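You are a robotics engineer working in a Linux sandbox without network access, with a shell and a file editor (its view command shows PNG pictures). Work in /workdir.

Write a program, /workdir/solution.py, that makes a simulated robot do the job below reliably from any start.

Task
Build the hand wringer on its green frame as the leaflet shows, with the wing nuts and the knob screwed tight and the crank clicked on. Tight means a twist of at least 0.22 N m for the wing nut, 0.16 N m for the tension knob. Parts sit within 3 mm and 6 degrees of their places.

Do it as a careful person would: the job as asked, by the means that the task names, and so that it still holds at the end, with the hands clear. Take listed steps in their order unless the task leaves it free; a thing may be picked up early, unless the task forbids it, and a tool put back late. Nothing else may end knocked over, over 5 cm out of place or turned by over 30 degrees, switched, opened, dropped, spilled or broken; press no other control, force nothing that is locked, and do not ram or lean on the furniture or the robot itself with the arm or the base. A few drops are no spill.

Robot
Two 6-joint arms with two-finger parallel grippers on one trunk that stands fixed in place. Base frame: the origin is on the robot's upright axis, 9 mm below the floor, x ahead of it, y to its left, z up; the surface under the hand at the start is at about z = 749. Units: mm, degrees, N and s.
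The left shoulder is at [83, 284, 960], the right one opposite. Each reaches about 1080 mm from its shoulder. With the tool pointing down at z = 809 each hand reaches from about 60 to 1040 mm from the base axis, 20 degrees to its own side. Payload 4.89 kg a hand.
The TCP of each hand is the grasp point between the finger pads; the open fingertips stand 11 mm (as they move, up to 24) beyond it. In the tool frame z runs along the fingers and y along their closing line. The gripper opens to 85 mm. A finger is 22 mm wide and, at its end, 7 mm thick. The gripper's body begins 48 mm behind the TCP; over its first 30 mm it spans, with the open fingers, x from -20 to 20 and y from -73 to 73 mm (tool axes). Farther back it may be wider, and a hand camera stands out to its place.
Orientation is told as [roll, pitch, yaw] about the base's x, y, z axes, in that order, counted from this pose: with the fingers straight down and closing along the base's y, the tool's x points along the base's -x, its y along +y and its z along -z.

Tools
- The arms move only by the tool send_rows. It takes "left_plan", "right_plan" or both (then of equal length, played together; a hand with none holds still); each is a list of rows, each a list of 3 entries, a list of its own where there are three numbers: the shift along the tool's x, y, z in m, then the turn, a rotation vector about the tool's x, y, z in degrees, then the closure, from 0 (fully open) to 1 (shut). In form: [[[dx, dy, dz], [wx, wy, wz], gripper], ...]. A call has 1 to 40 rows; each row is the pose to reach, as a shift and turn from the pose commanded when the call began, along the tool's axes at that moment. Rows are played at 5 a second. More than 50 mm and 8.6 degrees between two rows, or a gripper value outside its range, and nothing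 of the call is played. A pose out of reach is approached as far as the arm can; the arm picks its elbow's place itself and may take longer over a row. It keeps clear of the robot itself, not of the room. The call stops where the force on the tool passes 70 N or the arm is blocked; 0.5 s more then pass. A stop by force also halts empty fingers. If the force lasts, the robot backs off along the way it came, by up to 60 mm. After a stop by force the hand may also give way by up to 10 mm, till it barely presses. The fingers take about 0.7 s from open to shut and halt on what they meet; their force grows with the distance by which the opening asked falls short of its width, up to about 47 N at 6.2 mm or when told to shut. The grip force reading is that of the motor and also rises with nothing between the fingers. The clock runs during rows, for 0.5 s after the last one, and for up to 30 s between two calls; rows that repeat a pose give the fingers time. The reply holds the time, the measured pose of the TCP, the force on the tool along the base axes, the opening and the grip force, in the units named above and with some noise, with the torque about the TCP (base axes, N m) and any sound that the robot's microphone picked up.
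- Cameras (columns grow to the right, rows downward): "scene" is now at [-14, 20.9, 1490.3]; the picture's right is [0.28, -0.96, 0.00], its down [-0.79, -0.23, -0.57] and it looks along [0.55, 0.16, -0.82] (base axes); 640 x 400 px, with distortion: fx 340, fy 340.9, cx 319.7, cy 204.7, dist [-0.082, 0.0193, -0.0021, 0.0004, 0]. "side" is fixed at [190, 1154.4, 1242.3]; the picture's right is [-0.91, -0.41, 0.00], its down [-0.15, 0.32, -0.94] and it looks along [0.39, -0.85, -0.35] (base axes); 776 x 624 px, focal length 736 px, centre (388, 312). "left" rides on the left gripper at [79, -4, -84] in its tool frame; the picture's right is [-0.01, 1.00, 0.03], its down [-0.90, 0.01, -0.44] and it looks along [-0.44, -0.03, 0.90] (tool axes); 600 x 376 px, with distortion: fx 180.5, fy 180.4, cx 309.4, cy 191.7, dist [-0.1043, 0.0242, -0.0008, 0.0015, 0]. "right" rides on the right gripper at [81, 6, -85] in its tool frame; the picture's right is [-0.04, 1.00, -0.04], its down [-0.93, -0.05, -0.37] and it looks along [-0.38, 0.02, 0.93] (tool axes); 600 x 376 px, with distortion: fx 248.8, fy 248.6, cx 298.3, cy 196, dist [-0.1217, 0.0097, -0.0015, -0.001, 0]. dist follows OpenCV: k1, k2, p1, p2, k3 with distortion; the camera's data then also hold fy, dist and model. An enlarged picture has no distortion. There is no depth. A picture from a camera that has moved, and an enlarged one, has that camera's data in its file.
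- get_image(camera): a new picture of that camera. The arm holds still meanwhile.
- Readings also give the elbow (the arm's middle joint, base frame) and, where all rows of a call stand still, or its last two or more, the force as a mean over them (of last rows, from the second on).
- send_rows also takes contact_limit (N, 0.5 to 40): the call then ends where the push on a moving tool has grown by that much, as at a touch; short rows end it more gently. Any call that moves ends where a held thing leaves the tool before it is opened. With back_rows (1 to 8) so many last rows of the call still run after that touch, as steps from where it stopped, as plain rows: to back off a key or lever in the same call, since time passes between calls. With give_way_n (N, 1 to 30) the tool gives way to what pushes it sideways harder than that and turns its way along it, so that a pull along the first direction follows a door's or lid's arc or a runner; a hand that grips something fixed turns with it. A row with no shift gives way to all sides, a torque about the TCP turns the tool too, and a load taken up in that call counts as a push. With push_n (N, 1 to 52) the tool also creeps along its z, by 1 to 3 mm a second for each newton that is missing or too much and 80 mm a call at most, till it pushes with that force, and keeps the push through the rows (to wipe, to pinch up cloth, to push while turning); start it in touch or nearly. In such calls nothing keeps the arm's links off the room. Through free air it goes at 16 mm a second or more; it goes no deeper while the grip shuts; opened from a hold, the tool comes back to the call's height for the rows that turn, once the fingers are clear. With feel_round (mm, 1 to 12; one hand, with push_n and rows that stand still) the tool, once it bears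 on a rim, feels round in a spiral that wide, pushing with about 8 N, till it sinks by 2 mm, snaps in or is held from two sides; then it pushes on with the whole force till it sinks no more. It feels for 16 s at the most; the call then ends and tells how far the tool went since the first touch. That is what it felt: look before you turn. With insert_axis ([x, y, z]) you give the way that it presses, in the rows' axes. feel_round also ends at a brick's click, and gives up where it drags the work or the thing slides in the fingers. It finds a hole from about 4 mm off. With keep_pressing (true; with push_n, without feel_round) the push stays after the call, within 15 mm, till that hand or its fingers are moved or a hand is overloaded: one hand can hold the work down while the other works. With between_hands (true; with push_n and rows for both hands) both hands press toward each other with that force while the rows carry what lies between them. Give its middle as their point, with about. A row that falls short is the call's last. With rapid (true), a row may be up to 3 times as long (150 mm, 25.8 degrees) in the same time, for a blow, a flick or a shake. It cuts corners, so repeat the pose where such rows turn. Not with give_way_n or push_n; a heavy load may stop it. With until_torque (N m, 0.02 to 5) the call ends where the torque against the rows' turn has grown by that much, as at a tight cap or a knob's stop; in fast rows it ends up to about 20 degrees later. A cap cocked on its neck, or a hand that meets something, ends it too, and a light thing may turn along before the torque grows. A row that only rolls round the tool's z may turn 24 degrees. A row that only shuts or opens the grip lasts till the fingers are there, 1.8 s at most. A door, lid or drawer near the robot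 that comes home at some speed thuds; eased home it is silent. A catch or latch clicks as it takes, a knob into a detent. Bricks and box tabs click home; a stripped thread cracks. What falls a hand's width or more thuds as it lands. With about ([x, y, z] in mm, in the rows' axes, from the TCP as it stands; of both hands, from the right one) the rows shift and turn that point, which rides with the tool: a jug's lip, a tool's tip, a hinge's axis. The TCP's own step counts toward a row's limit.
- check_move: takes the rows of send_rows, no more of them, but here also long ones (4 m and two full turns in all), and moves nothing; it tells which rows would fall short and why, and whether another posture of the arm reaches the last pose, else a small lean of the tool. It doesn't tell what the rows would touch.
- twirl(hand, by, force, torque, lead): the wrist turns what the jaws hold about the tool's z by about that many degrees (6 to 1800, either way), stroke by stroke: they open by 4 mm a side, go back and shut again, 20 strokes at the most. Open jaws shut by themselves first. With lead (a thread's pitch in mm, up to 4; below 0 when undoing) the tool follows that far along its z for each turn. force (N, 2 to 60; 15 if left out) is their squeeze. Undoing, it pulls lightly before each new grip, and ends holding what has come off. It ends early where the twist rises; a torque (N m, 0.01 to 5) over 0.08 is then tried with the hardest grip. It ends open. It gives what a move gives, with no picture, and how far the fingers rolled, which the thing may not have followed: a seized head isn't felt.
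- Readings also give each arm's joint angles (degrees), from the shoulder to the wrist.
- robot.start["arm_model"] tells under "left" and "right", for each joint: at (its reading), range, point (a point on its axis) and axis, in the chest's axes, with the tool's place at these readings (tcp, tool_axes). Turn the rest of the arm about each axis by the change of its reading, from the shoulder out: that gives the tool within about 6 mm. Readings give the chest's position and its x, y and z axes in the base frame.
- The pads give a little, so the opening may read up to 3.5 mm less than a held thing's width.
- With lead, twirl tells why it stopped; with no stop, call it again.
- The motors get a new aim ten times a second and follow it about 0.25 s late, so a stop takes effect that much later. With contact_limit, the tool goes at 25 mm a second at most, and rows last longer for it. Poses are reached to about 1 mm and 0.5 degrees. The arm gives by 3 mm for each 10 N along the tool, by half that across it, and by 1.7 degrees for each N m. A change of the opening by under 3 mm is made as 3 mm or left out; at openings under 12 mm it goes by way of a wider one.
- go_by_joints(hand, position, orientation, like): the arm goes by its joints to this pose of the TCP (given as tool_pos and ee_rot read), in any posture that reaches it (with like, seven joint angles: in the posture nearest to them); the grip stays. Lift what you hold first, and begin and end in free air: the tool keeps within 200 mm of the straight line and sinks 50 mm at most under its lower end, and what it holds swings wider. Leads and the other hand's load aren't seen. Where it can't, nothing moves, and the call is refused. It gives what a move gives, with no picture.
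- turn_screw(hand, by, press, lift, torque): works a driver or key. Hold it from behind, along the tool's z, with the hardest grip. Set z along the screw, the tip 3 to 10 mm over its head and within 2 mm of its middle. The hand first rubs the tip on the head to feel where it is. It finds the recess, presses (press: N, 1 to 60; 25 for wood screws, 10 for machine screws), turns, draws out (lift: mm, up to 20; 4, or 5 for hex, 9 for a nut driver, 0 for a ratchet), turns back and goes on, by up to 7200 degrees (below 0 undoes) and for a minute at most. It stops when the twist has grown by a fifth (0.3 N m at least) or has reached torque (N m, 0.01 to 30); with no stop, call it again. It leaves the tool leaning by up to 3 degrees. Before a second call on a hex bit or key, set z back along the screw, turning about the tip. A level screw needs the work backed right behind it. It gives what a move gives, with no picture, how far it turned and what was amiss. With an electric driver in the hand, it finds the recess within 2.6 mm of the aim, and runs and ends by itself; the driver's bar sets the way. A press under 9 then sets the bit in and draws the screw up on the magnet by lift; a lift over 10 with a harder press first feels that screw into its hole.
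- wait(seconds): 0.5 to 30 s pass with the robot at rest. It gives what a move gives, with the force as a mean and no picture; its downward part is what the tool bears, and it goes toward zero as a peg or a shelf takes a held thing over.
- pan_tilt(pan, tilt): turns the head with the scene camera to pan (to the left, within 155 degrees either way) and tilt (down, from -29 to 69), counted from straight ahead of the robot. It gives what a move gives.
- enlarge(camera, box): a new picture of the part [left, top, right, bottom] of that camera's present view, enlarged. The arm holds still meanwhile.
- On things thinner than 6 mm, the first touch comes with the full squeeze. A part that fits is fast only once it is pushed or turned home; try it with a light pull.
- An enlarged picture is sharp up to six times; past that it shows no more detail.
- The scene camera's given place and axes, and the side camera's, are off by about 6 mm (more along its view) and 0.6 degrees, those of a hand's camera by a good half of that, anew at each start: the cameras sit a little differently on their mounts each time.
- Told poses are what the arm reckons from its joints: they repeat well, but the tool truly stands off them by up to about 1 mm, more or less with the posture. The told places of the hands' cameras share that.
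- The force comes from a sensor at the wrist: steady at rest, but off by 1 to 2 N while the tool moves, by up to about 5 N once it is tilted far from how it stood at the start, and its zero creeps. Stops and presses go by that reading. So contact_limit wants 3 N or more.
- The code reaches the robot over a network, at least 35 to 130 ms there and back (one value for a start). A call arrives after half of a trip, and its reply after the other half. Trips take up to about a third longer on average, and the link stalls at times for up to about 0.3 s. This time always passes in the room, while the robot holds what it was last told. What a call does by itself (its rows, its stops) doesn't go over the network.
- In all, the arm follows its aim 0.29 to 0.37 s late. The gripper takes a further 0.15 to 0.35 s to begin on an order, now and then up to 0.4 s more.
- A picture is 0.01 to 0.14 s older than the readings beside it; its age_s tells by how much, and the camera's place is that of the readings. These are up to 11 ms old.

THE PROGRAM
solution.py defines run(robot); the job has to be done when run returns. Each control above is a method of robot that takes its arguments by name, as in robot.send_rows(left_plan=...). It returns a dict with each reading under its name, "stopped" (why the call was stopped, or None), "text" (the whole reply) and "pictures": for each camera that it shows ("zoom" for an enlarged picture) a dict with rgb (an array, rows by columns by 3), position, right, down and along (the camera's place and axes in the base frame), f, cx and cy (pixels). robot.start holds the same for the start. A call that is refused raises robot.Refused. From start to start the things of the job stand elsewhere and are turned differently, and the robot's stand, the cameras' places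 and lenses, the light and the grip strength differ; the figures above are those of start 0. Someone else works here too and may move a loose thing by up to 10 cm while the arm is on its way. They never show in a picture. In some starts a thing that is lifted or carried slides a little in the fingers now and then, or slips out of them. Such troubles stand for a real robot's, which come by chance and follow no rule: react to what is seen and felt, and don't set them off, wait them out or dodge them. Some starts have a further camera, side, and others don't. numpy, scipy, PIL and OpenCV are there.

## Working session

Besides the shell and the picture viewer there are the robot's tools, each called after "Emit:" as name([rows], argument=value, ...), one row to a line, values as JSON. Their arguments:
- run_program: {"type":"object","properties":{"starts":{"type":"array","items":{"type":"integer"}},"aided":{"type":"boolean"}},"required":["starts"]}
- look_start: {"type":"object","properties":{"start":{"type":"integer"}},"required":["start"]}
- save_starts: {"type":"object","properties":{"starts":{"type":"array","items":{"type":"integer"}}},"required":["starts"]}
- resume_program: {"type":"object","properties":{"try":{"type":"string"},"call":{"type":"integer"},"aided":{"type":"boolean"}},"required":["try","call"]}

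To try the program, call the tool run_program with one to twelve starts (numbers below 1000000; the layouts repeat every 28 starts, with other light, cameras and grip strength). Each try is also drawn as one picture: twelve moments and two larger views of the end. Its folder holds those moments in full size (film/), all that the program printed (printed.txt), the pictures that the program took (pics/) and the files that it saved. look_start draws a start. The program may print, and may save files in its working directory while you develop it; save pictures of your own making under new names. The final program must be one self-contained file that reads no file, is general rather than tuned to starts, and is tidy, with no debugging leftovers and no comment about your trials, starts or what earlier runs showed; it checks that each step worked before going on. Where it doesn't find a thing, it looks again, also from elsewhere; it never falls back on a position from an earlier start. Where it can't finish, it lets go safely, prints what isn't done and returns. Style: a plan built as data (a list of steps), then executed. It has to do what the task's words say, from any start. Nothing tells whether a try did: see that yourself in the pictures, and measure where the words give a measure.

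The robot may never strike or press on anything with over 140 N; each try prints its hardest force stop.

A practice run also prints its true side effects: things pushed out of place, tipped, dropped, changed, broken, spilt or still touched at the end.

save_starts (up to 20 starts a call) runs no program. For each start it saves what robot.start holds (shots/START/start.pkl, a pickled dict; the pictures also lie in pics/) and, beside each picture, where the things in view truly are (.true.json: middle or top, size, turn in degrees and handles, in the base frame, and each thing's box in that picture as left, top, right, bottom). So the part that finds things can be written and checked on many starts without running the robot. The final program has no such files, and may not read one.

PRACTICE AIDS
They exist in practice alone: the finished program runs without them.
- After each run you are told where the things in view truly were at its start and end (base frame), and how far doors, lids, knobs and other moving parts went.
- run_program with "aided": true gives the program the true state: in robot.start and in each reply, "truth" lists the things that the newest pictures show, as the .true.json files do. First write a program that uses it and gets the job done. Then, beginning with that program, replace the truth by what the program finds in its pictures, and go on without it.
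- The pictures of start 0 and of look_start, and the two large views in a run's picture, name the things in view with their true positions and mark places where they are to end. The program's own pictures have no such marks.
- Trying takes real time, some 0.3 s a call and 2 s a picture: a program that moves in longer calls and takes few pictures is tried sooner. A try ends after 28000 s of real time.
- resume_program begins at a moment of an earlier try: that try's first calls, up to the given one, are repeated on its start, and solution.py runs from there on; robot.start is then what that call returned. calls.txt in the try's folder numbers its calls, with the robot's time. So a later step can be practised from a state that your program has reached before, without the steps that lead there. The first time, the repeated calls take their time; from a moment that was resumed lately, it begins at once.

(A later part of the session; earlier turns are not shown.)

```bash
cd /workdir; ls; ls dev; wc -l dev/p*.py dev/x_dev.py
```

```text
[ctx3] leaflet = A3 420x297 leaning back 30 deg (top 150 behind foot, 258 high); grid lines: x -201..201 step 67.2, from foot 8, 94.5, 182, 269 along slope. cradle = H: rails at y=+-55 (10 wide), x +-72, ~14 high; rollers 80 apart.
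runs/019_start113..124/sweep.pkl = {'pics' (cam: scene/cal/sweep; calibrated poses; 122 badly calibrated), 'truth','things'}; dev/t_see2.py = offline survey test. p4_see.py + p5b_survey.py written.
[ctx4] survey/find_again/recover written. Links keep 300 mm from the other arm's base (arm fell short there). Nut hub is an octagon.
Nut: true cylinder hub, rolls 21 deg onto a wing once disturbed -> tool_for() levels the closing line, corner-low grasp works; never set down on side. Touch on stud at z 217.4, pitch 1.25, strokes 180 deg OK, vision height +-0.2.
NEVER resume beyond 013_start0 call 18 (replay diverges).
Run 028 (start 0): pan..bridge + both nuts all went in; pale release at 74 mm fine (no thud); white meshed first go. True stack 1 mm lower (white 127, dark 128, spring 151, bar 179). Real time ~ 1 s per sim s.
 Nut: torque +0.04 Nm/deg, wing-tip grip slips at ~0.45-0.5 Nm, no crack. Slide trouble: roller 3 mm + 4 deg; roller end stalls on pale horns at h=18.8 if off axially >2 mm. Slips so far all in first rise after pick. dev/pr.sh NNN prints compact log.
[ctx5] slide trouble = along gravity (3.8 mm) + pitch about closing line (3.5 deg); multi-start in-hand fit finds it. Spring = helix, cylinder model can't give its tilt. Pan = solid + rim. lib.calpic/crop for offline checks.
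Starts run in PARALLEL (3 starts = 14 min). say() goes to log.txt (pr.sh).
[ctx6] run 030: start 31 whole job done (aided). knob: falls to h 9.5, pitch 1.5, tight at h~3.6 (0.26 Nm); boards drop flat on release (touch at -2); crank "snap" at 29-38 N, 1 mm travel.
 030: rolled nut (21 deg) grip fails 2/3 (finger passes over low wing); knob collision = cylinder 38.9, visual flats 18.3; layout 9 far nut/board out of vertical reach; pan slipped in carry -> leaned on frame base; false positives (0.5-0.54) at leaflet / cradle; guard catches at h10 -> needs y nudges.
dev
dev_bak_ctx4
dev_bak_ctx5
dev_bak_ctx6
pics
runs
shots
solution.py
start0
PARTS
base0.py
build.sh
dump.py
fake.py
frame_fit.pkl
lib.py
m_frame.py
m_grip.py
m_parts.py
m_sock.py
meas.py
mont.py
p1_geom.py
p2_parts.py
p3_robot.py
p4_see.py
p5_world.py
p5b_survey.py
p6_hand.py
p7_job.py
plot.py
pr.sh
see1.sh
see2.sh
sub.py
t_cal.py
t_col.py
t_crop.py
t_ik.py
t_leaf.py
t_maps.py
t_plan.py
t_route.py
t_see0.py
t_see1.py
t_see2.py
t_show.py
t_x.py
tri.py
why.py
x_dev.py
x_exp1.py
x_exp2.py
x_exp3.py
x_seed.py
x_servo.py
x_sweep.py
   347 dev/p1_geom.py
   255 dev/p2_parts.py
   186 dev/p3_robot.py
   221 dev/p4_see.py
   168 dev/p5_world.py
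   178 dev/p5b_survey.py
   276 dev/p6_hand.py
   362 dev/p7_job.py
     7 dev/plot.py
    78 dev/x_dev.py
  2078 total
```

```bash
cd /workdir/dev; cat p1_geom.py p2_parts.py
```

```text
import functools
import itertools
import math
from dataclasses import dataclass, replace

import cv2
import numpy as np
from scipy.optimize import least_squares
from scipy.spatial import ConvexHull, KDTree
from scipy.spatial.transform import Rotation


# ---------------------------------------------------------------- poses (4 x 4 matrices, mm and degrees)

def shift(x=0.0, y=0.0, z=0.0):
    T = np.eye(4)
    T[:3, 3] = x, y, z
    return T


def turn(x=0.0, y=0.0, z=0.0):
    T = np.eye(4)
    T[:3, :3] = cv2.Rodrigues(np.radians(np.array([x, y, z], float)))[0]
    return T


def motion(six):
    """The pose that is shifted by the first three numbers and turned by the last three."""
    T = turn(*six[3:])
    T[:3, 3] = six[:3]
    return T


def six_of(T):
    return np.r_[T[:3, 3], Rotation.from_matrix(T[:3, :3]).as_rotvec(degrees=True)]


def inv(T):
    U = np.eye(4)
    U[:3, :3] = T[:3, :3].T
    U[:3, 3] = -T[:3, :3].T @ T[:3, 3]
    return U


def apply(T, points):
    return np.asarray(points, float) @ T[:3, :3].T + T[:3, 3]


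def unit(v):
    v = np.asarray(v, float)
    return v / np.maximum(np.linalg.norm(v, axis=-1, keepdims=True), 1e-9)


def heading(v):
    return math.degrees(math.atan2(v[1], v[0]))


def upright(pose):
    return shift(*pose[:3, 3]) @ turn(z=heading(pose[:3, 0]))


def wrap(angle, period=360.0):
    return (angle + period / 2) % period - period / 2


def apart(A, B):
    """Distance and angle between two poses."""
    d = six_of(inv(A) @ B)
    return np.linalg.norm(d[:3]), np.linalg.norm(d[3:])


# ---------------------------------------------------------------- shapes made of convex solids

def box(xs, ys, zs):
    return np.array([(x, y, z) for x in xs for y in ys for z in zs], float)


def pm(half):
    return -half, half


def lathe(profile, at=(0, 0, 0), axis=2, sides=24):
    """A solid of revolution from (radius, height) pairs."""
    a = np.arange(sides) * 2 * np.pi / sides
    points = np.vstack([np.c_[r * np.cos(a), r * np.sin(a), np.full(sides, h)] for r, h in profile])
    return np.roll(points, axis + 1, axis=1) + at


def mirrored(solids, *axes):
    for axis in axes:
        solids = list(solids) + [s * np.where(np.arange(3) == axis, -1, 1) for s in solids]
    return solids


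class Shape:
    """A union of convex solids, with the rims of its holes, and points strewn along its edges."""

    def __init__(self, solids, rims=(), step=2.0):
        self.solids = solids
        self.corners = np.vstack(list(solids) + [ring for ring, _ in rims])
        planes, edges, first = [], [], 0
        for k, solid in enumerate(solids):
            hull = ConvexHull(solid)
            planes.append(np.unique(hull.equations.round(5), axis=0))
            for i, (triangle, others) in enumerate(zip(hull.simplices, hull.neighbors)):
                for opposite, j in enumerate(others):
                    n1, n2 = hull.equations[i, :3], hull.equations[j, :3]
                    if i < j and n1 @ n2 < 0.9995:
                        edges.append((*(np.delete(triangle, opposite) + first), k, *n1, *n2))
            first += len(solid)
        for ring, normal in rims:
            edges += [(first + i, first + (i + 1) % len(ring), -1, *normal, *normal) for i in range(len(ring))]
            first += len(ring)
        self.planes = np.vstack(planes)
        self.starts = np.cumsum([0] + [len(p) for p in planes[:-1]])
        self._strew(np.array(edges), step)
        self.low, self.high = self.corners.min(0), self.corners.max(0)
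        self.centre = (self.low + self.high) / 2
        self.radius = np.linalg.norm(self.corners - self.centre, axis=1).max()
        skin = np.vstack([self.corners, self.points])
        self.skin = skin[np.unique(np.round(skin / 4), axis=0, return_index=True)[1]]

    def _strew(self, edges, step):
        ends = edges[:, :2].astype(int)
        length = np.linalg.norm(self.corners[ends[:, 1]] - self.corners[ends[:, 0]], axis=1)
        count = np.maximum(1, np.round(length / step)).astype(int)
        which = np.repeat(np.arange(len(edges)), count)
        part = np.concatenate([(np.arange(n) + 0.5) / n for n in count])
        a, b = self.corners[ends[which, 0]], self.corners[ends[which, 1]]
        points, n1, n2 = a + (b - a) * part[:, None], edges[which, 3:6], edges[which, 6:9]
        rim = edges[which, 2] < 0
        off1 = self.depth(points + 0.1 * unit(n1 - n2) + 0.02 * n1) > 0
        off2 = self.depth(points + 0.1 * unit(n2 - n1) + 0.02 * n2) > 0
        ahead = self.depth(points + 0.1 * unit(n1 + n2)) > 0
        keep = rim | ~(off1 | off2) | ((off1 != off2) & ahead)
        self.points, self.along = points[keep], unit(b - a)[keep]
        self.n1, self.n2 = n1[keep], n2[keep]
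        self.sharp = (rim | ((n1 * n2).sum(1) < 0.87))[keep]
        self.weight = (length / count / step)[which][keep]
        self.ends, self.part = ends[which][keep], part[keep]

    def depth(self, points):
        """How deep each point lies inside the shape (negative outside)."""
        height = points @ self.planes[:, :3].T + self.planes[:, 3]
        return -np.maximum.reduceat(height, self.starts, axis=1).min(1)

    def hides(self, eye, points, slack=0.5):
        """Whether the shape lies between the eye and each point."""
        ray = (points - eye).astype(np.float32)
        rate = ray @ self.planes[:, :3].T.astype(np.float32)
        rate[np.abs(rate) < 1e-6] = 1e-6
        at = -(self.planes[:, :3] @ eye + self.planes[:, 3] + 0.05).astype(np.float32) / rate
        enter = np.maximum.reduceat(np.where(rate < 0, at, 0), self.starts, axis=1)
        leave = np.minimum.reduceat(np.where(rate > 0, at, 1), self.starts, axis=1)
        return ((leave - enter) * np.linalg.norm(ray, axis=1)[:, None] > slack * 0.1).any(1)

    def edges_seen(self, eye, most=None):
        """Indices of the edge points that show from the eye, and which of them are on an outline."""
        to_eye = eye - self.points
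        f1, f2 = (self.n1 * to_eye).sum(1) > 0, (self.n2 * to_eye).sum(1) > 0
        index = np.flatnonzero((f1 != f2) | (self.sharp & f1))
        if most and len(index) > most:
            index = index[np.linspace(0, len(index) - 1, most).astype(int)]
        index = index[~self.hides(eye, self.points[index])]
        return index, (f1 != f2)[index]


def distance(shape, pose, other, other_pose, limit):
    """About how far two shapes are apart, up to the limit; negative where they overlap."""
    T = inv(other_pose) @ pose
    if np.linalg.norm(apply(T, shape.centre) - other.centre) < shape.radius + other.radius + limit:
        for a, b, U in ((shape, other, T), (other, shape, inv(T))):
            points = apply(U, a.skin)
            points = points[((points > b.low - limit) & (points < b.high + limit)).all(1)]
            if len(points):
                limit = min(limit, -b.depth(points).max())
    return limit


# ---------------------------------------------------------------- pictures

class Picture:
    """A picture with its camera. A hand's picture keeps the tool's pose, so the camera's mount can be corrected."""

    def __init__(self, data, pose=None, tool=None):
        self.rgb = data["rgb"]
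        self.height, self.width = self.rgb.shape[:2]
        self.f = np.array([data["f"], data.get("fy", data["f"])], float)
        self.centre = np.array([data["cx"], data["cy"]], float)
        self.dist = None if data.get("dist") is None else np.array(data["dist"], float)
        self.pose = camera_pose(data) if pose is None else pose
        self.tool = tool
        self.smooth = cv2.GaussianBlur(np.sqrt(self.rgb.astype(np.float32) + 6) * 16, (0, 0), 0.8)

    def pixels(self, points):
        """Pixels of points that are given in the camera's axes."""
        xy = points[:, :2] / np.maximum(points[:, 2:], 1.0)
        if self.dist is not None:
            k1, k2, p1, p2, _ = self.dist
            x, y = xy.T
            r2 = np.minimum(x * x + y * y, 0.9 / (3 * abs(k1)) if k2 < 0.45 * k1 * k1 else 9)
            xy = xy * (1 + k1 * r2 + k2 * r2 * r2)[:, None] + np.c_[2 * p1 * x * y + p2 * (r2 + 2 * x * x),
                                                                    2 * p2 * x * y + p1 * (r2 + 2 * y * y)]
        return xy * self.f + self.centre

    def project(self, points):
        return self.pixels(apply(inv(self.pose), np.atleast_2d(points)))

    def inside(self, uv, margin=0):
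        return (uv >= margin).all(-1) & (uv <= np.array([self.width, self.height]) - 1 - margin).all(-1)

    def rays(self, uv):
        xy = (np.atleast_2d(uv) - self.centre) / self.f
        if self.dist is not None:
            xy = cv2.undistortPointsIter(xy[:, None].astype(float), np.eye(3), self.dist, None, None,
                                         (cv2.TERM_CRITERIA_COUNT, 30, 0))[:, 0]
        return unit(np.c_[xy, np.ones(len(xy))] @ self.pose[:3, :3].T)

    def on_level(self, uv, z):
        """Where the rays of these pixels meet the level z."""
        rays = self.rays(uv)
        return self.pose[:3, 3] + rays * (z - self.pose[2, 3]) / np.minimum(rays[:, 2:], -0.05)

    def scale(self, point):
        """Pixels to the millimetre at a point."""
        return self.f[0] / max((point - self.pose[:3, 3]) @ self.pose[:3, 2], 30.0)


def camera_pose(data):
    T = shift(*data["position"])
    T[:3, :3] = Rotation.from_matrix(np.c_[data["right"], data["down"], data["along"]]).as_matrix()
    return T


def sample(image, uv):
    uv = uv.astype(np.float32)
    flat = uv.reshape(len(uv), -1, 2)
    values = cv2.remap(image, flat[..., 0], flat[..., 1], cv2.INTER_LINEAR, borderMode=cv2.BORDER_REPLICATE)
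    return values.reshape(uv.shape[:-1] + image.shape[2:])


# ---------------------------------------------------------------- fitting a shape to the edges in pictures

def shown_edges(picture, shape, in_camera, screens=(), most=700):
    """The edge points that show when the shape has this pose in the camera's axes: indices, pixels, normals,
    and which are on an outline. Screens are other shapes, with their poses in the base frame, that may hide it."""
    index, outline = shape.edges_seen(inv(in_camera)[:3, 3], most)
    points = apply(in_camera, shape.points[index])
    uv = picture.pixels(points)
    along = picture.pixels(points + 0.2 * shape.along[index] @ in_camera[:3, :3].T) - uv
    keep = picture.inside(uv, 3) & (points[:, 2] > 20)
    keep &= np.linalg.norm(along, axis=1) * points[:, 2] > 0.05 * picture.f[0]
    for screen, pose in screens:
        if keep.any():
            T = inv(pose) @ picture.pose
            keep[keep] = ~screen.hides(T[:3, 3], apply(T, points[keep]))
    return index[keep], uv[keep], unit(along[keep])[:, ::-1] * [1, -1], outline[keep]


def edge_offsets(picture, uv, normal, reach, choices=3):
    """The strongest edges across each point within reach pixels: their offsets and strengths."""
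    steps = np.arange(-math.ceil(reach) - 2, math.ceil(reach) + 3)
    line = uv[:, None] + normal[:, None] * steps[:, None]
    side = (normal[:, ::-1] * [1, -1])[:, None]
    profile = sum(sample(picture.smooth, line + k * side) for k in (-2, -1, 0, 1, 2)) / 5
    slope = np.linalg.norm(profile[:, 2:] - profile[:, :-2], axis=2) / 2
    before, here, after = slope[:, :-2], slope[:, 1:-1], slope[:, 2:]
    peak = np.where((here > before) & (here >= after), here, 0)
    offset = steps[2:-2] + 0.5 * (before - after) / np.minimum(before - 2 * here + after, -1e-6)
    best = np.argsort(-peak, axis=1)[:, :choices]
    return np.take_along_axis(offset, best, 1), np.take_along_axis(peak, best, 1)


def edge_matches(picture, shape, in_camera, reach, screens, most=700):
    """For the shape's edge points: their indices, normals and which are on an outline; where the picture has edges
    across them within reach (mm), how far these are trusted, and the reach in pixels. None if the shape is hidden."""
    index, uv, normal, outline = shown_edges(picture, shape, in_camera, screens, most)
    if len(index) < 5:
        return None
    width = max(reach * picture.f[0] / np.median(apply(in_camera, shape.points[index])[:, 2]), 2.0)
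    offset, strength = edge_offsets(picture, uv, normal, width)
    trust = np.clip((strength - 1.0) / np.where(outline, 9.0, 6.0)[:, None], 0, 1)
    return index, normal, outline, (uv * normal).sum(1)[:, None] + offset, trust, width


def promise(picture, shape, in_camera, screens):
    """A quick measure of how well the picture's edges agree with this pose."""
    match = edge_matches(picture, shape, in_camera, 1.2, screens, 200)
    return match[4].max(1).mean() if match else 0


@dataclass
class Fit:
    x: np.ndarray
    support: float = 0.0      # the share of the outline that has an edge under it
    merit: float = 0.0        # how closely all its edges are met


def fit_edges(views, shape, place, spread, reaches, screens=(), start=0.0):
    """Finds the numbers x for which the shape, at place(x, picture) in each camera's axes, lies on the pictures'
    edges. spread tells how far each number may be from zero; reaches (mm) are the search widths, round by round."""
    x, spread = np.zeros(len(spread)) + start, np.asarray(spread, float)
    for reach in reaches:
        matches = [(picture, edge_matches(picture, shape, place(x, picture), reach, screens)) for picture in views]
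        matches = [(picture, *match) for picture, match in matches if match]
        for narrowing in (0.7, 0.5, 0.35, 0.3):
            lhs, rhs, held, shown = np.diag(1 / spread ** 2), -x / spread ** 2, np.zeros(2), np.full(2, 1e-9)
            for picture, index, normal, outline, found, trust, width in matches:
                def across(y):
                    return (picture.pixels(apply(place(y, picture), shape.points[index])) * normal).sum(1)
                now = across(x)
                slope = np.stack([(across(x + 0.01 * e) - now) / 0.01 for e in np.eye(len(x))], 1)
                miss = found - now[:, None]
                vote = trust * np.exp(-0.5 * (miss / max(width * narrowing, 0.7)) ** 2)
                pick = vote.argmax(1)[:, None]
                miss, vote = np.take_along_axis(miss, pick, 1)[:, 0], np.take_along_axis(vote, pick, 1)[:, 0]
                length = shape.weight[index]
                lhs += slope.T @ (slope * (0.5 * vote * length)[:, None])
                rhs += slope.T @ (miss * 0.5 * vote * length)
                held += (length * outline * np.minimum(1, 3 * vote)) @ (np.abs(miss) < max(1.5, width / 2)), length @ np.sqrt(vote)
                shown += length @ outline, length.sum()
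            x = x + np.linalg.solve(lhs, rhs)
    return Fit(x, *held / shown)


def shaken(fit, views, shape, place, spread, screens):
    """The best of a fit and of further fits from close by, as it may have caught on a neighbouring edge."""
    sizes = np.r_[[1.6] * 3, [min(8, 100 / shape.radius)] * 3, np.zeros(len(spread) - 6)]
    starts = [fit.x + sign * step for step in np.diag(sizes)[(np.array(spread) >= 1) & (sizes > 0)] for sign in (-1, 1)]
    return max([fit] + [fit_edges(views, shape, place, spread, (1.2, 0.8, 0.6), screens, start) for start in starts],
               key=lambda other: other.merit)


def refine(views, shape, pose, spread, reaches, screens=(), axes=None, shake=False):
    """The shape's pose fitted to the pictures, and the fit's support. The six spreads count about the shape's
    middle, along the given axes (those of the base if none are given)."""
    pivot = shift(*apply(pose, shape.centre))
    if axes is not None:
        pivot[:3, :3] = axes[:3, :3]
    rest = inv(pivot) @ pose

    def place(x, picture):
        return inv(picture.pose) @ pivot @ motion(x) @ rest
    fit = fit_edges(views, shape, place, spread, reaches, screens)
    if shake:
        fit = shaken(fit, views, shape, place, spread, screens)
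    return pivot @ motion(fit.x) @ rest, fit.support


# ---------------------------------------------------------------- the gripper

X, Y, Z = np.eye(3)
FULL_GAP = 85.0


def fingertip(gap):
    """How far the fingertips stand beyond the TCP at this opening."""
    return math.sqrt(57.5 ** 2 - (37 - (FULL_GAP - gap) / 2) ** 2) - 33


def slab(half, outline):
    return np.array([(x, y, z) for y, z in outline for x in pm(half)], float)


@functools.lru_cache(None)
def gripper(gap, whole=True):
    """The gripper in the tool's axes, at an opening of whole millimetres; if whole, with its wrist and camera."""
    y, t = gap / 2, fingertip(gap)
    swing = math.asin(37 / 57.5) - math.asin((37 - (FULL_GAP - gap) / 2) / 57.5)
    ky = 30.6 + 31.5 * math.cos(swing) + 3.75 * math.sin(swing)
    kz = -83.5 + 31.5 * math.sin(swing) - 3.75 * math.cos(swing)
    finger = [box(pm(11), (y, y + 7), (t - 37.5, t)),
              slab(7.5, [(y + 7, t - 4), (y + 12.5, t - 6), (y + 13, t - 38), (y + 7, t - 38)]),
              slab(13.5, [(y + 7, t - 42), (y + 28, t - 44), (y + 31, t - 49), (ky + 6, kz), (ky, kz - 6), (ky - 6, kz)]),
              slab(19.5, [(y + 2, t - 43), (y + 8, t - 38), (y + 14, t - 44), (19, -82), (8, -77)]),
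              slab(7, [(25, -90), (ky, kz - 6), (ky, kz + 6), (25, -78)])]
    body = [np.vstack([box(pm(17), pm(24), (-60,)), lathe([(39, -100), (39, -145)], sides=12)]),
            lathe([(41, -145), (41, -200)], sides=12), box((-55, -30), pm(25), (-130, -85)),
            apply(shift(86, 0, -94) @ turn(y=-25), box(pm(19), pm(21), pm(17))), box((35, 80), pm(8), (-130, -98))]
    return Shape(mirrored(finger, 1) + (body if whole else body[:1]), step=5.0)


@dataclass(eq=False)
class Grasp:
    pose: np.ndarray      # of the tool, in the part's axes
    width: float
    cost: float = 0.0
    slack: float = 13.0   # how much wider the fingers open

    @property
    def opening(self):
        return min(FULL_GAP, self.width + self.slack)

    def narrow(self):
        return replace(self, slack=7.0)


ALL_ROUND = tuple(range(-180, 180, 15))


def pinches(points, closing, width, beyond, tilts=(0,), approach=-Z):
    """Grasps that close through one of the points and whose fingertips reach so far beyond it; the tool is
    tilted about the closing line, and either way round. Earlier points and depths are the better ones."""
    found = []
    for (i, point), (j, depth), tilt in itertools.product(enumerate(points), enumerate(beyond), tilts):
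        z = turn(*closing * tilt)[:3, :3] @ approach
        T = shift(*(point + z * (depth - fingertip(width))))
        T[:3, :3] = np.c_[np.cross(closing, z), closing, z]
        found += [Grasp(T @ turn(z=spin), width, 0.5 * i + j + abs(tilt) / 15) for spin in (0, 180)]
    return found


def along(ys, z):
    return [(0, y, z) for y in ys]


# ---------------------------------------------------------------- the wringer
# The frame's axes: x across it, y along the rollers toward the gears, z up from the table under its middle.

POST_Y, POST_TOP, SLOT_FLOOR, STUD_TOP = 105.0, 198.0, 58.0, 226.3
GREY_AXIS, WHITE_AXIS, BRIDGE_TOP, BOSS_TOP, BAR_TOP = 82.0, 127.5, 210.0, 218.0, 191.0
STUDS = ((-26.0, POST_Y), (26.0, -POST_Y))


def rim(radius, at, axis=2, side=1):
    return lathe([(radius, 0)], at, axis, 16), side * np.eye(3)[axis]


def peg(radius, bottom, top, x=0.0, y=0.0, chamfer=1.2):
    return lathe([(radius, bottom), (radius, top - chamfer), (radius - chamfer, top)], (x, y, 0), sides=16)


def frame_shape():
    post = np.vstack([box((10.5, 36), (100, 110), (SLOT_FLOOR, POST_TOP - 5)), box((13.5, 36), (101.5, 108.5), (POST_TOP,))])
    solids = mirrored([post, box((30.2, 83.8), (73.2, 99.8), (73, 80)), peg(3.5, 80, 91.3, 60, 82)], 0, 1)
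    solids += mirrored([box(pm(36), (100, 110), (8, SLOT_FLOOR)), box(pm(19.8), (88, 91), (8, 12))], 1)
    solids += mirrored([box((28, 31), pm(59.8), (8, 12)), box((32.8, 36.6), (110, 149), (50, 60)),
                        box((24, 32.8), (110, 117), (50, 59))], 0)
    solids += [box(pm(44.6), (-121.8, 150.5), (0, 8)), box(pm(36.6), (110, 149), (8, 50)),
               box(pm(36.6), (149, 152.3), (50, 60.5))]
    for x, y in STUDS:
        solids += [peg(4, POST_TOP, STUD_TOP, x, y, 1.0), peg(3.85, POST_TOP, 208.3, -x, y)]
    return Shape(solids, step=3.0)


def bearing_solids():
    horn = np.vstack([box((10.3, 18), (5.7, 11.7), (14,)), box((11.8, 18), (7.1, 11.7), (23,))])
    return [box(pm(10), pm(5.7), (0, 14))] + mirrored([box(pm(18), (5.7, 11.7), (0, 14))], 1) + mirrored([horn], 0, 1)


def roller_solids():
    return [lathe([(21, -91.5), (23, -89.5), (23, 89.5), (21, 91.5)], axis=1, sides=32),
            lathe([(9.9, -120.5), (9.9, 120.5)], axis=1), lathe([(25.8, 120.5), (25.8, 132.5)], axis=1)]


def pan_outline(inset, z):
    corner = np.array([(19.9, 79.9, z)]) + (6 - inset) * np.array([X, unit(X + Y), Y])
    return np.vstack([corner, corner[::-1] * [-1, 1, 1], corner * [-1, -1, 1], corner[::-1] * [1, -1, 1]])


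def nut_solids():
    outline = ((6, 1.8), (11.5, 1.8), (19.8, 12), (19.8, 21.3), (12.8, 21.3), (6, 10))
    return [lathe([(9, 0), (9, 11)])] + mirrored([np.array([(x, y, z) for x, z in outline for y in pm(1.8)])], 0)


def knob_solids():
    head = lathe([(10.2, 44.6), (19.1, 48.4), (19.1, 59), (17.6, 60.5)], sides=36)
    lobes = 1 + 0.04 * np.cos(6 * np.arctan2(head[:, 1:2], head[:, :1])) * [1, 1, 0]
    return [head * lobes, lathe([(4, 0), (4.9, 1), (4.9, 44.6)], sides=16)]


def leaflet_shape():
    lean = turn(y=30)
    cells = [box((0,), (y, y + 134.4), (z, z + 87))[[0, 1, 3, 2]] for y in (-201.6, -67.2, 67.2) for z in (8, 95, 182)]
    return Shape([apply(lean, box((0, 2), pm(210), (0, 297)))], [(apply(lean, cell), -lean[:3, 0]) for cell in cells], step=6.0)


def spins(step, height=0.0):
    """Turns about z in these steps; with a height, also those of a part of that height turned upside down."""
    flips = [UPRIGHT] + [shift(z=height) @ turn(y=180)] * bool(height)
    return [flip @ turn(z=angle) for flip in flips for angle in range(0, 360, step)]


UPRIGHT = np.eye(4)


@dataclass(eq=False)
class Kind:
    name: str
    paints: str                   # of its solids, in order; the last one is for all the rest
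    shape: Shape
    count: int = 1
    twins: tuple = (UPRIGHT,)     # turns that leave it the same
    faces: tuple = (UPRIGHT,)     # turns from its own axes to the ways in which it lies; it is set down on the first
    tumbled: tuple = ()           # further ways in which it may come to lie
    holds: tuple = ()             # grasps with which it is fitted
    others: tuple = ()            # further grasps, to move it or to turn it over on the table
    raised: float = 0.0           # how far above the table it is kept
    round: bool = False           # whether its turn about its own z is of no account
    wrench: Grasp = None          # the grasp with which it is screwed down
    pitch: float = 0.0

    def __post_init__(self):
        self.faces = [self.resting(face, self.raised) for face in self.faces]
        self.tumbled = [self.resting(face, 0) for face in self.tumbled]

    def resting(self, face, height):
        x, y, _ = apply(face, self.shape.centre)
        return shift(-x, -y, height - apply(face, self.shape.corners)[:, 2].min()) @ face


LITTLE = (0, -15, 15)
SLIGHT = LITTLE + (-30, 30)
HALFWAY = (-45, 45, -37, 37, -53, 53)

FRAME = Kind("frame", "green", frame_shape())
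PAN = Kind(
    "drip pan", "steel", Shape([np.vstack([pan_outline(0, 0), pan_outline(0, 21.7)])], [(pan_outline(2, 21.7), Z)]),
    twins=spins(180), tumbled=[turn(x=180), turn(x=90), turn(y=90)],
    holds=pinches(along((22, 10, 35), 15), X, 52, (6,), LITTLE),
    others=pinches(along((0, 45), 15), X, 52, (6,), SLIGHT) + pinches(along((66,), 11), X, 52, (6, 1.5), ALL_ROUND)
    + pinches([(12, 70, 11)], Z, 21.7, (4,), (0, *pm(45)), -X))
PALE = Kind(
    "pale bearing block", "wood", Shape(bearing_solids(), step=1.0),
    count=2, twins=spins(180), tumbled=[turn(x=90), turn(y=90), turn(x=180)],
    holds=pinches([(0, 0, 9.5)], Y, 23.4, (4.5, 1.5, -0.5), SLIGHT + (-45, 45, -53, 53)),
    others=pinches([(0, 0, 9.5)], Y, 23.4, (4.5, 0), ALL_ROUND) + pinches([(0, 0, 9.5)], X, 36, (4.5, 0), ALL_ROUND))
DARK = Kind(
    "dark bearing block", "brown",
    Shape([solid * [1, 1, -1] + [0, 0, 23] for solid in bearing_solids()] + [peg(5.2, 23, 34, chamfer=2)], step=1.0),
    count=2, twins=spins(180), tumbled=[turn(x=90), turn(y=90), turn(x=126), turn(y=143.4)],
    holds=pinches([(0, 0, 17)], Y, 23.4, (4,), SLIGHT),
    others=pinches([(0, 0, 16)], Y, 23.4, (5, 0), ALL_ROUND) + pinches([(0, 0, 16)], X, 36, (5, 0), ALL_ROUND))
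SPRING = Kind(
    "coil spring", "wire", Shape([lathe([(9.2, 0.5), (9.2, 27)])], [rim(6.8, (0, 0, 27)), rim(6.8, (0, 0, 0.5), side=-1)], step=1.0),
    count=2, twins=spins(30, 27.5), tumbled=[turn(x=90)], round=True,
    holds=pinches([(0, 0, 17)], Y, 18.4, (5,), SLIGHT),
    others=pinches([(0, 0, 16)], Y, 18.4, (5, 0, -1.5), ALL_ROUND))
GREY = Kind(
    "grey roller", "grey steel", Shape(roller_solids() + [lathe([(6.3, -139), (6.3, -120.5)], axis=1)]),
    tumbled=[turn(x=0.8)], raised=4.9,
    holds=pinches(along((15, -15, 28), 0), X, 46, (11,), LITTLE))
WHITE = Kind("white roller", "white steel", Shape(roller_solids()), tumbled=[turn(x=0.8)], raised=4.9, holds=GREY.holds)
BAR = Kind(
    "pressure bar", "brown", Shape([box(pm(15), pm(98.4), (0, 12))] + mirrored([box(pm(9.7), (98.4, 115.2), (0, 12))], 1)),
    twins=spins(180, 12), tumbled=[turn(y=90), turn(y=40)],
    holds=pinches(along((0, 20, 40), 7), X, 30, (4.5, 2), LITTLE),
    others=pinches(along((60, 80), 7), X, 30, (4.5, 0), SLIGHT) + pinches([(-8, y, 6) for y in (0, 60)], Z, 12, (4,), (0,), X))
GUARD = Kind(
    "gear guard", "red",
    Shape([box(pm(31.9), (12.4, 14.9), (0, 107.7)), box(pm(29.4), (-14.9, 12.4), (105.2, 107.7))]
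          + mirrored([box((29.4, 31.9), (-14.9, 12.4), (0, 107.7))], 0)),
    tumbled=[turn(x=90), turn(x=-90), turn(y=90), turn(y=-90), turn(x=180)],
    holds=pinches([(0, 3, 97)], X, 64, (8,), SLIGHT),
    others=pinches([(0, 0, 95), (0, 0, 80)], X, 64, (8, 4), ALL_ROUND) + pinches([(-22, 0, 99), (22, 0, 99)], Y, 29.8, (8,), ALL_ROUND))
BRIDGE = Kind(
    "top bridge", "green",
    Shape([box(pm(13.9), pm(93.6), (0, 12)), lathe([(13, 12), (13, 20)])] + mirrored([box(pm(35.9), (93.6, 116.4), (0, 12))], 1),
          [rim(4.75, (x, y, 12)) for x in pm(26) for y in pm(POST_Y)] + [rim(6.6, (0, 0, 20))]),
    twins=spins(180), tumbled=[turn(x=175.6), turn(x=90), turn(y=90), turn(y=40)],
    holds=pinches(along((0, 20, 40), 7), X, 28, (4.5, 2), LITTLE),
    others=pinches(along((60, 75), 7), X, 28, (4.5, 0), SLIGHT) + pinches(along((101,), 6), X, 72, (4, -4.5), ALL_ROUND)
    + pinches([(-6, y, 6) for y in pm(30)], Z, 12, (8,), (0,), X))
NUT = Kind(
    "wing nut", "brass", Shape(nut_solids(), [rim(3.9, (0, 0, 0), side=-1), rim(3.9, (0, 0, 11))], step=1.0),
    count=2, twins=spins(180), faces=[UPRIGHT] + [turn(x=90) @ turn(z=roll) for roll in (0, -21, 21)],
    tumbled=[turn(x=125)], round=True,
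    holds=pinches([(0, 0, 10.5)], X, 39.8, (1.3, -0.2, -1.9, -3.5), (0,) + HALFWAY),
    others=pinches([(0, 0, 15)], X, 39.8, (2.2, 1), (-118, 118)) + pinches([(0, 0, 16)], X, 39.8, (6,), (-90, 90)),
    wrench=pinches([(0, 0, 16.5)], X, 39.8, (8,))[0], pitch=1.25)
KNOB = Kind(
    "tension knob", "black steel", Shape(knob_solids(), step=1.0),
    twins=spins(60), faces=[turn(x=90) @ turn(z=90), turn(x=90)], tumbled=[turn(x=72), turn(x=180)], round=True,
    holds=pinches([(0, 0, 55)], Y, 38.9, (8,), HALFWAY),
    others=pinches([(0, 0, 55)], Y, 38.9, (8, -4), ALL_ROUND) + pinches([(0, 0, 30), (0, 0, 15)], Y, 9.8, (4,), ALL_ROUND)
    + pinches([(0, 12, 53.5)], Z, 14, (4,), SLIGHT, -Y),
    wrench=pinches([(0, 0, 55)], Y, 38.9, (12,))[0], pitch=1.5)
BOARD = Kind(
    "feed board", "wood", Shape([box(pm(26), pm(97), (0, 12))], [rim(4.25, (0, y, 12)) for y in pm(82)]),
    count=2, twins=spins(180), tumbled=[turn(y=90), turn(y=40)],
    holds=[grasp for depth, tilts in ((4.5, (0,)), (2.5, pm(15)), (0, pm(30)))
           for grasp in pinches(along((0, 25, -25, 50, -50), 7), X, 52, (depth,), tilts)],
    others=pinches(along((75,), 7), X, 52, (4.5, 0), SLIGHT) + pinches([(-16, y, 6) for y in (0, *pm(60))], Z, 12, (8,), (0,), X))
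CRANK = Kind(
    "crank", "red red wood",
    Shape([lathe([(12.8, -23.5), (12.8, 0)], axis=1), box((0, 65.5), (-21.8, -12.2), pm(4.8)),
           lathe([(8.8, -21.8), (13, -32), (13, -76), (9, -82)], (58, 0, 0), axis=1)],
          [(box(pm(5.85), (0,), pm(5.85))[[0, 1, 3, 2]], Y)], step=1.5),
    tumbled=[turn(y=180)],
    holds=[g for side in (-Z, Z) for g in pinches([(58, -45, 0), (58, -62, 0)], X, 26, (10, 7, 5), SLIGHT, side)],
    others=[g for side in (-Z, Z) for g in pinches([(28, -17, 0)], Y, 9.8, (9, 4), SLIGHT, side)
            + pinches([(0, -12, 0)], Y, 23.5, (8, 4), SLIGHT, side)])
SQUARE = Shape([np.vstack([box(pm(5.5), (-17.3, 0), pm(5.5)), box(pm(4), (-18.8,), pm(4))]),      # the grey roller's end
                lathe([(9.9, 0), (9.9, 3.5)], axis=1)], step=0.7)
STAND = Kind(
    "wooden stand", "wood", Shape([box(pm(26), pm(26), (0, 3.3)), box(pm(20), pm(20), (3.3, 24))]),
    twins=spins(90), faces=[UPRIGHT, turn(x=180)])
CRADLE = Kind("cradle", "wood", Shape([box(pm(20), pm(49), (0, 5))] + mirrored([box(pm(72), (48, 62), (0, 8))], 1)))
LEAFLET = Kind("leaflet", "print", leaflet_shape())
FACING = (FRAME, LEAFLET)      # these face the robot
LOOSE = (GUARD, BRIDGE, CRANK, BOARD, BAR, GREY, WHITE, PAN, KNOB, STAND, DARK, NUT, PALE, SPRING)
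```

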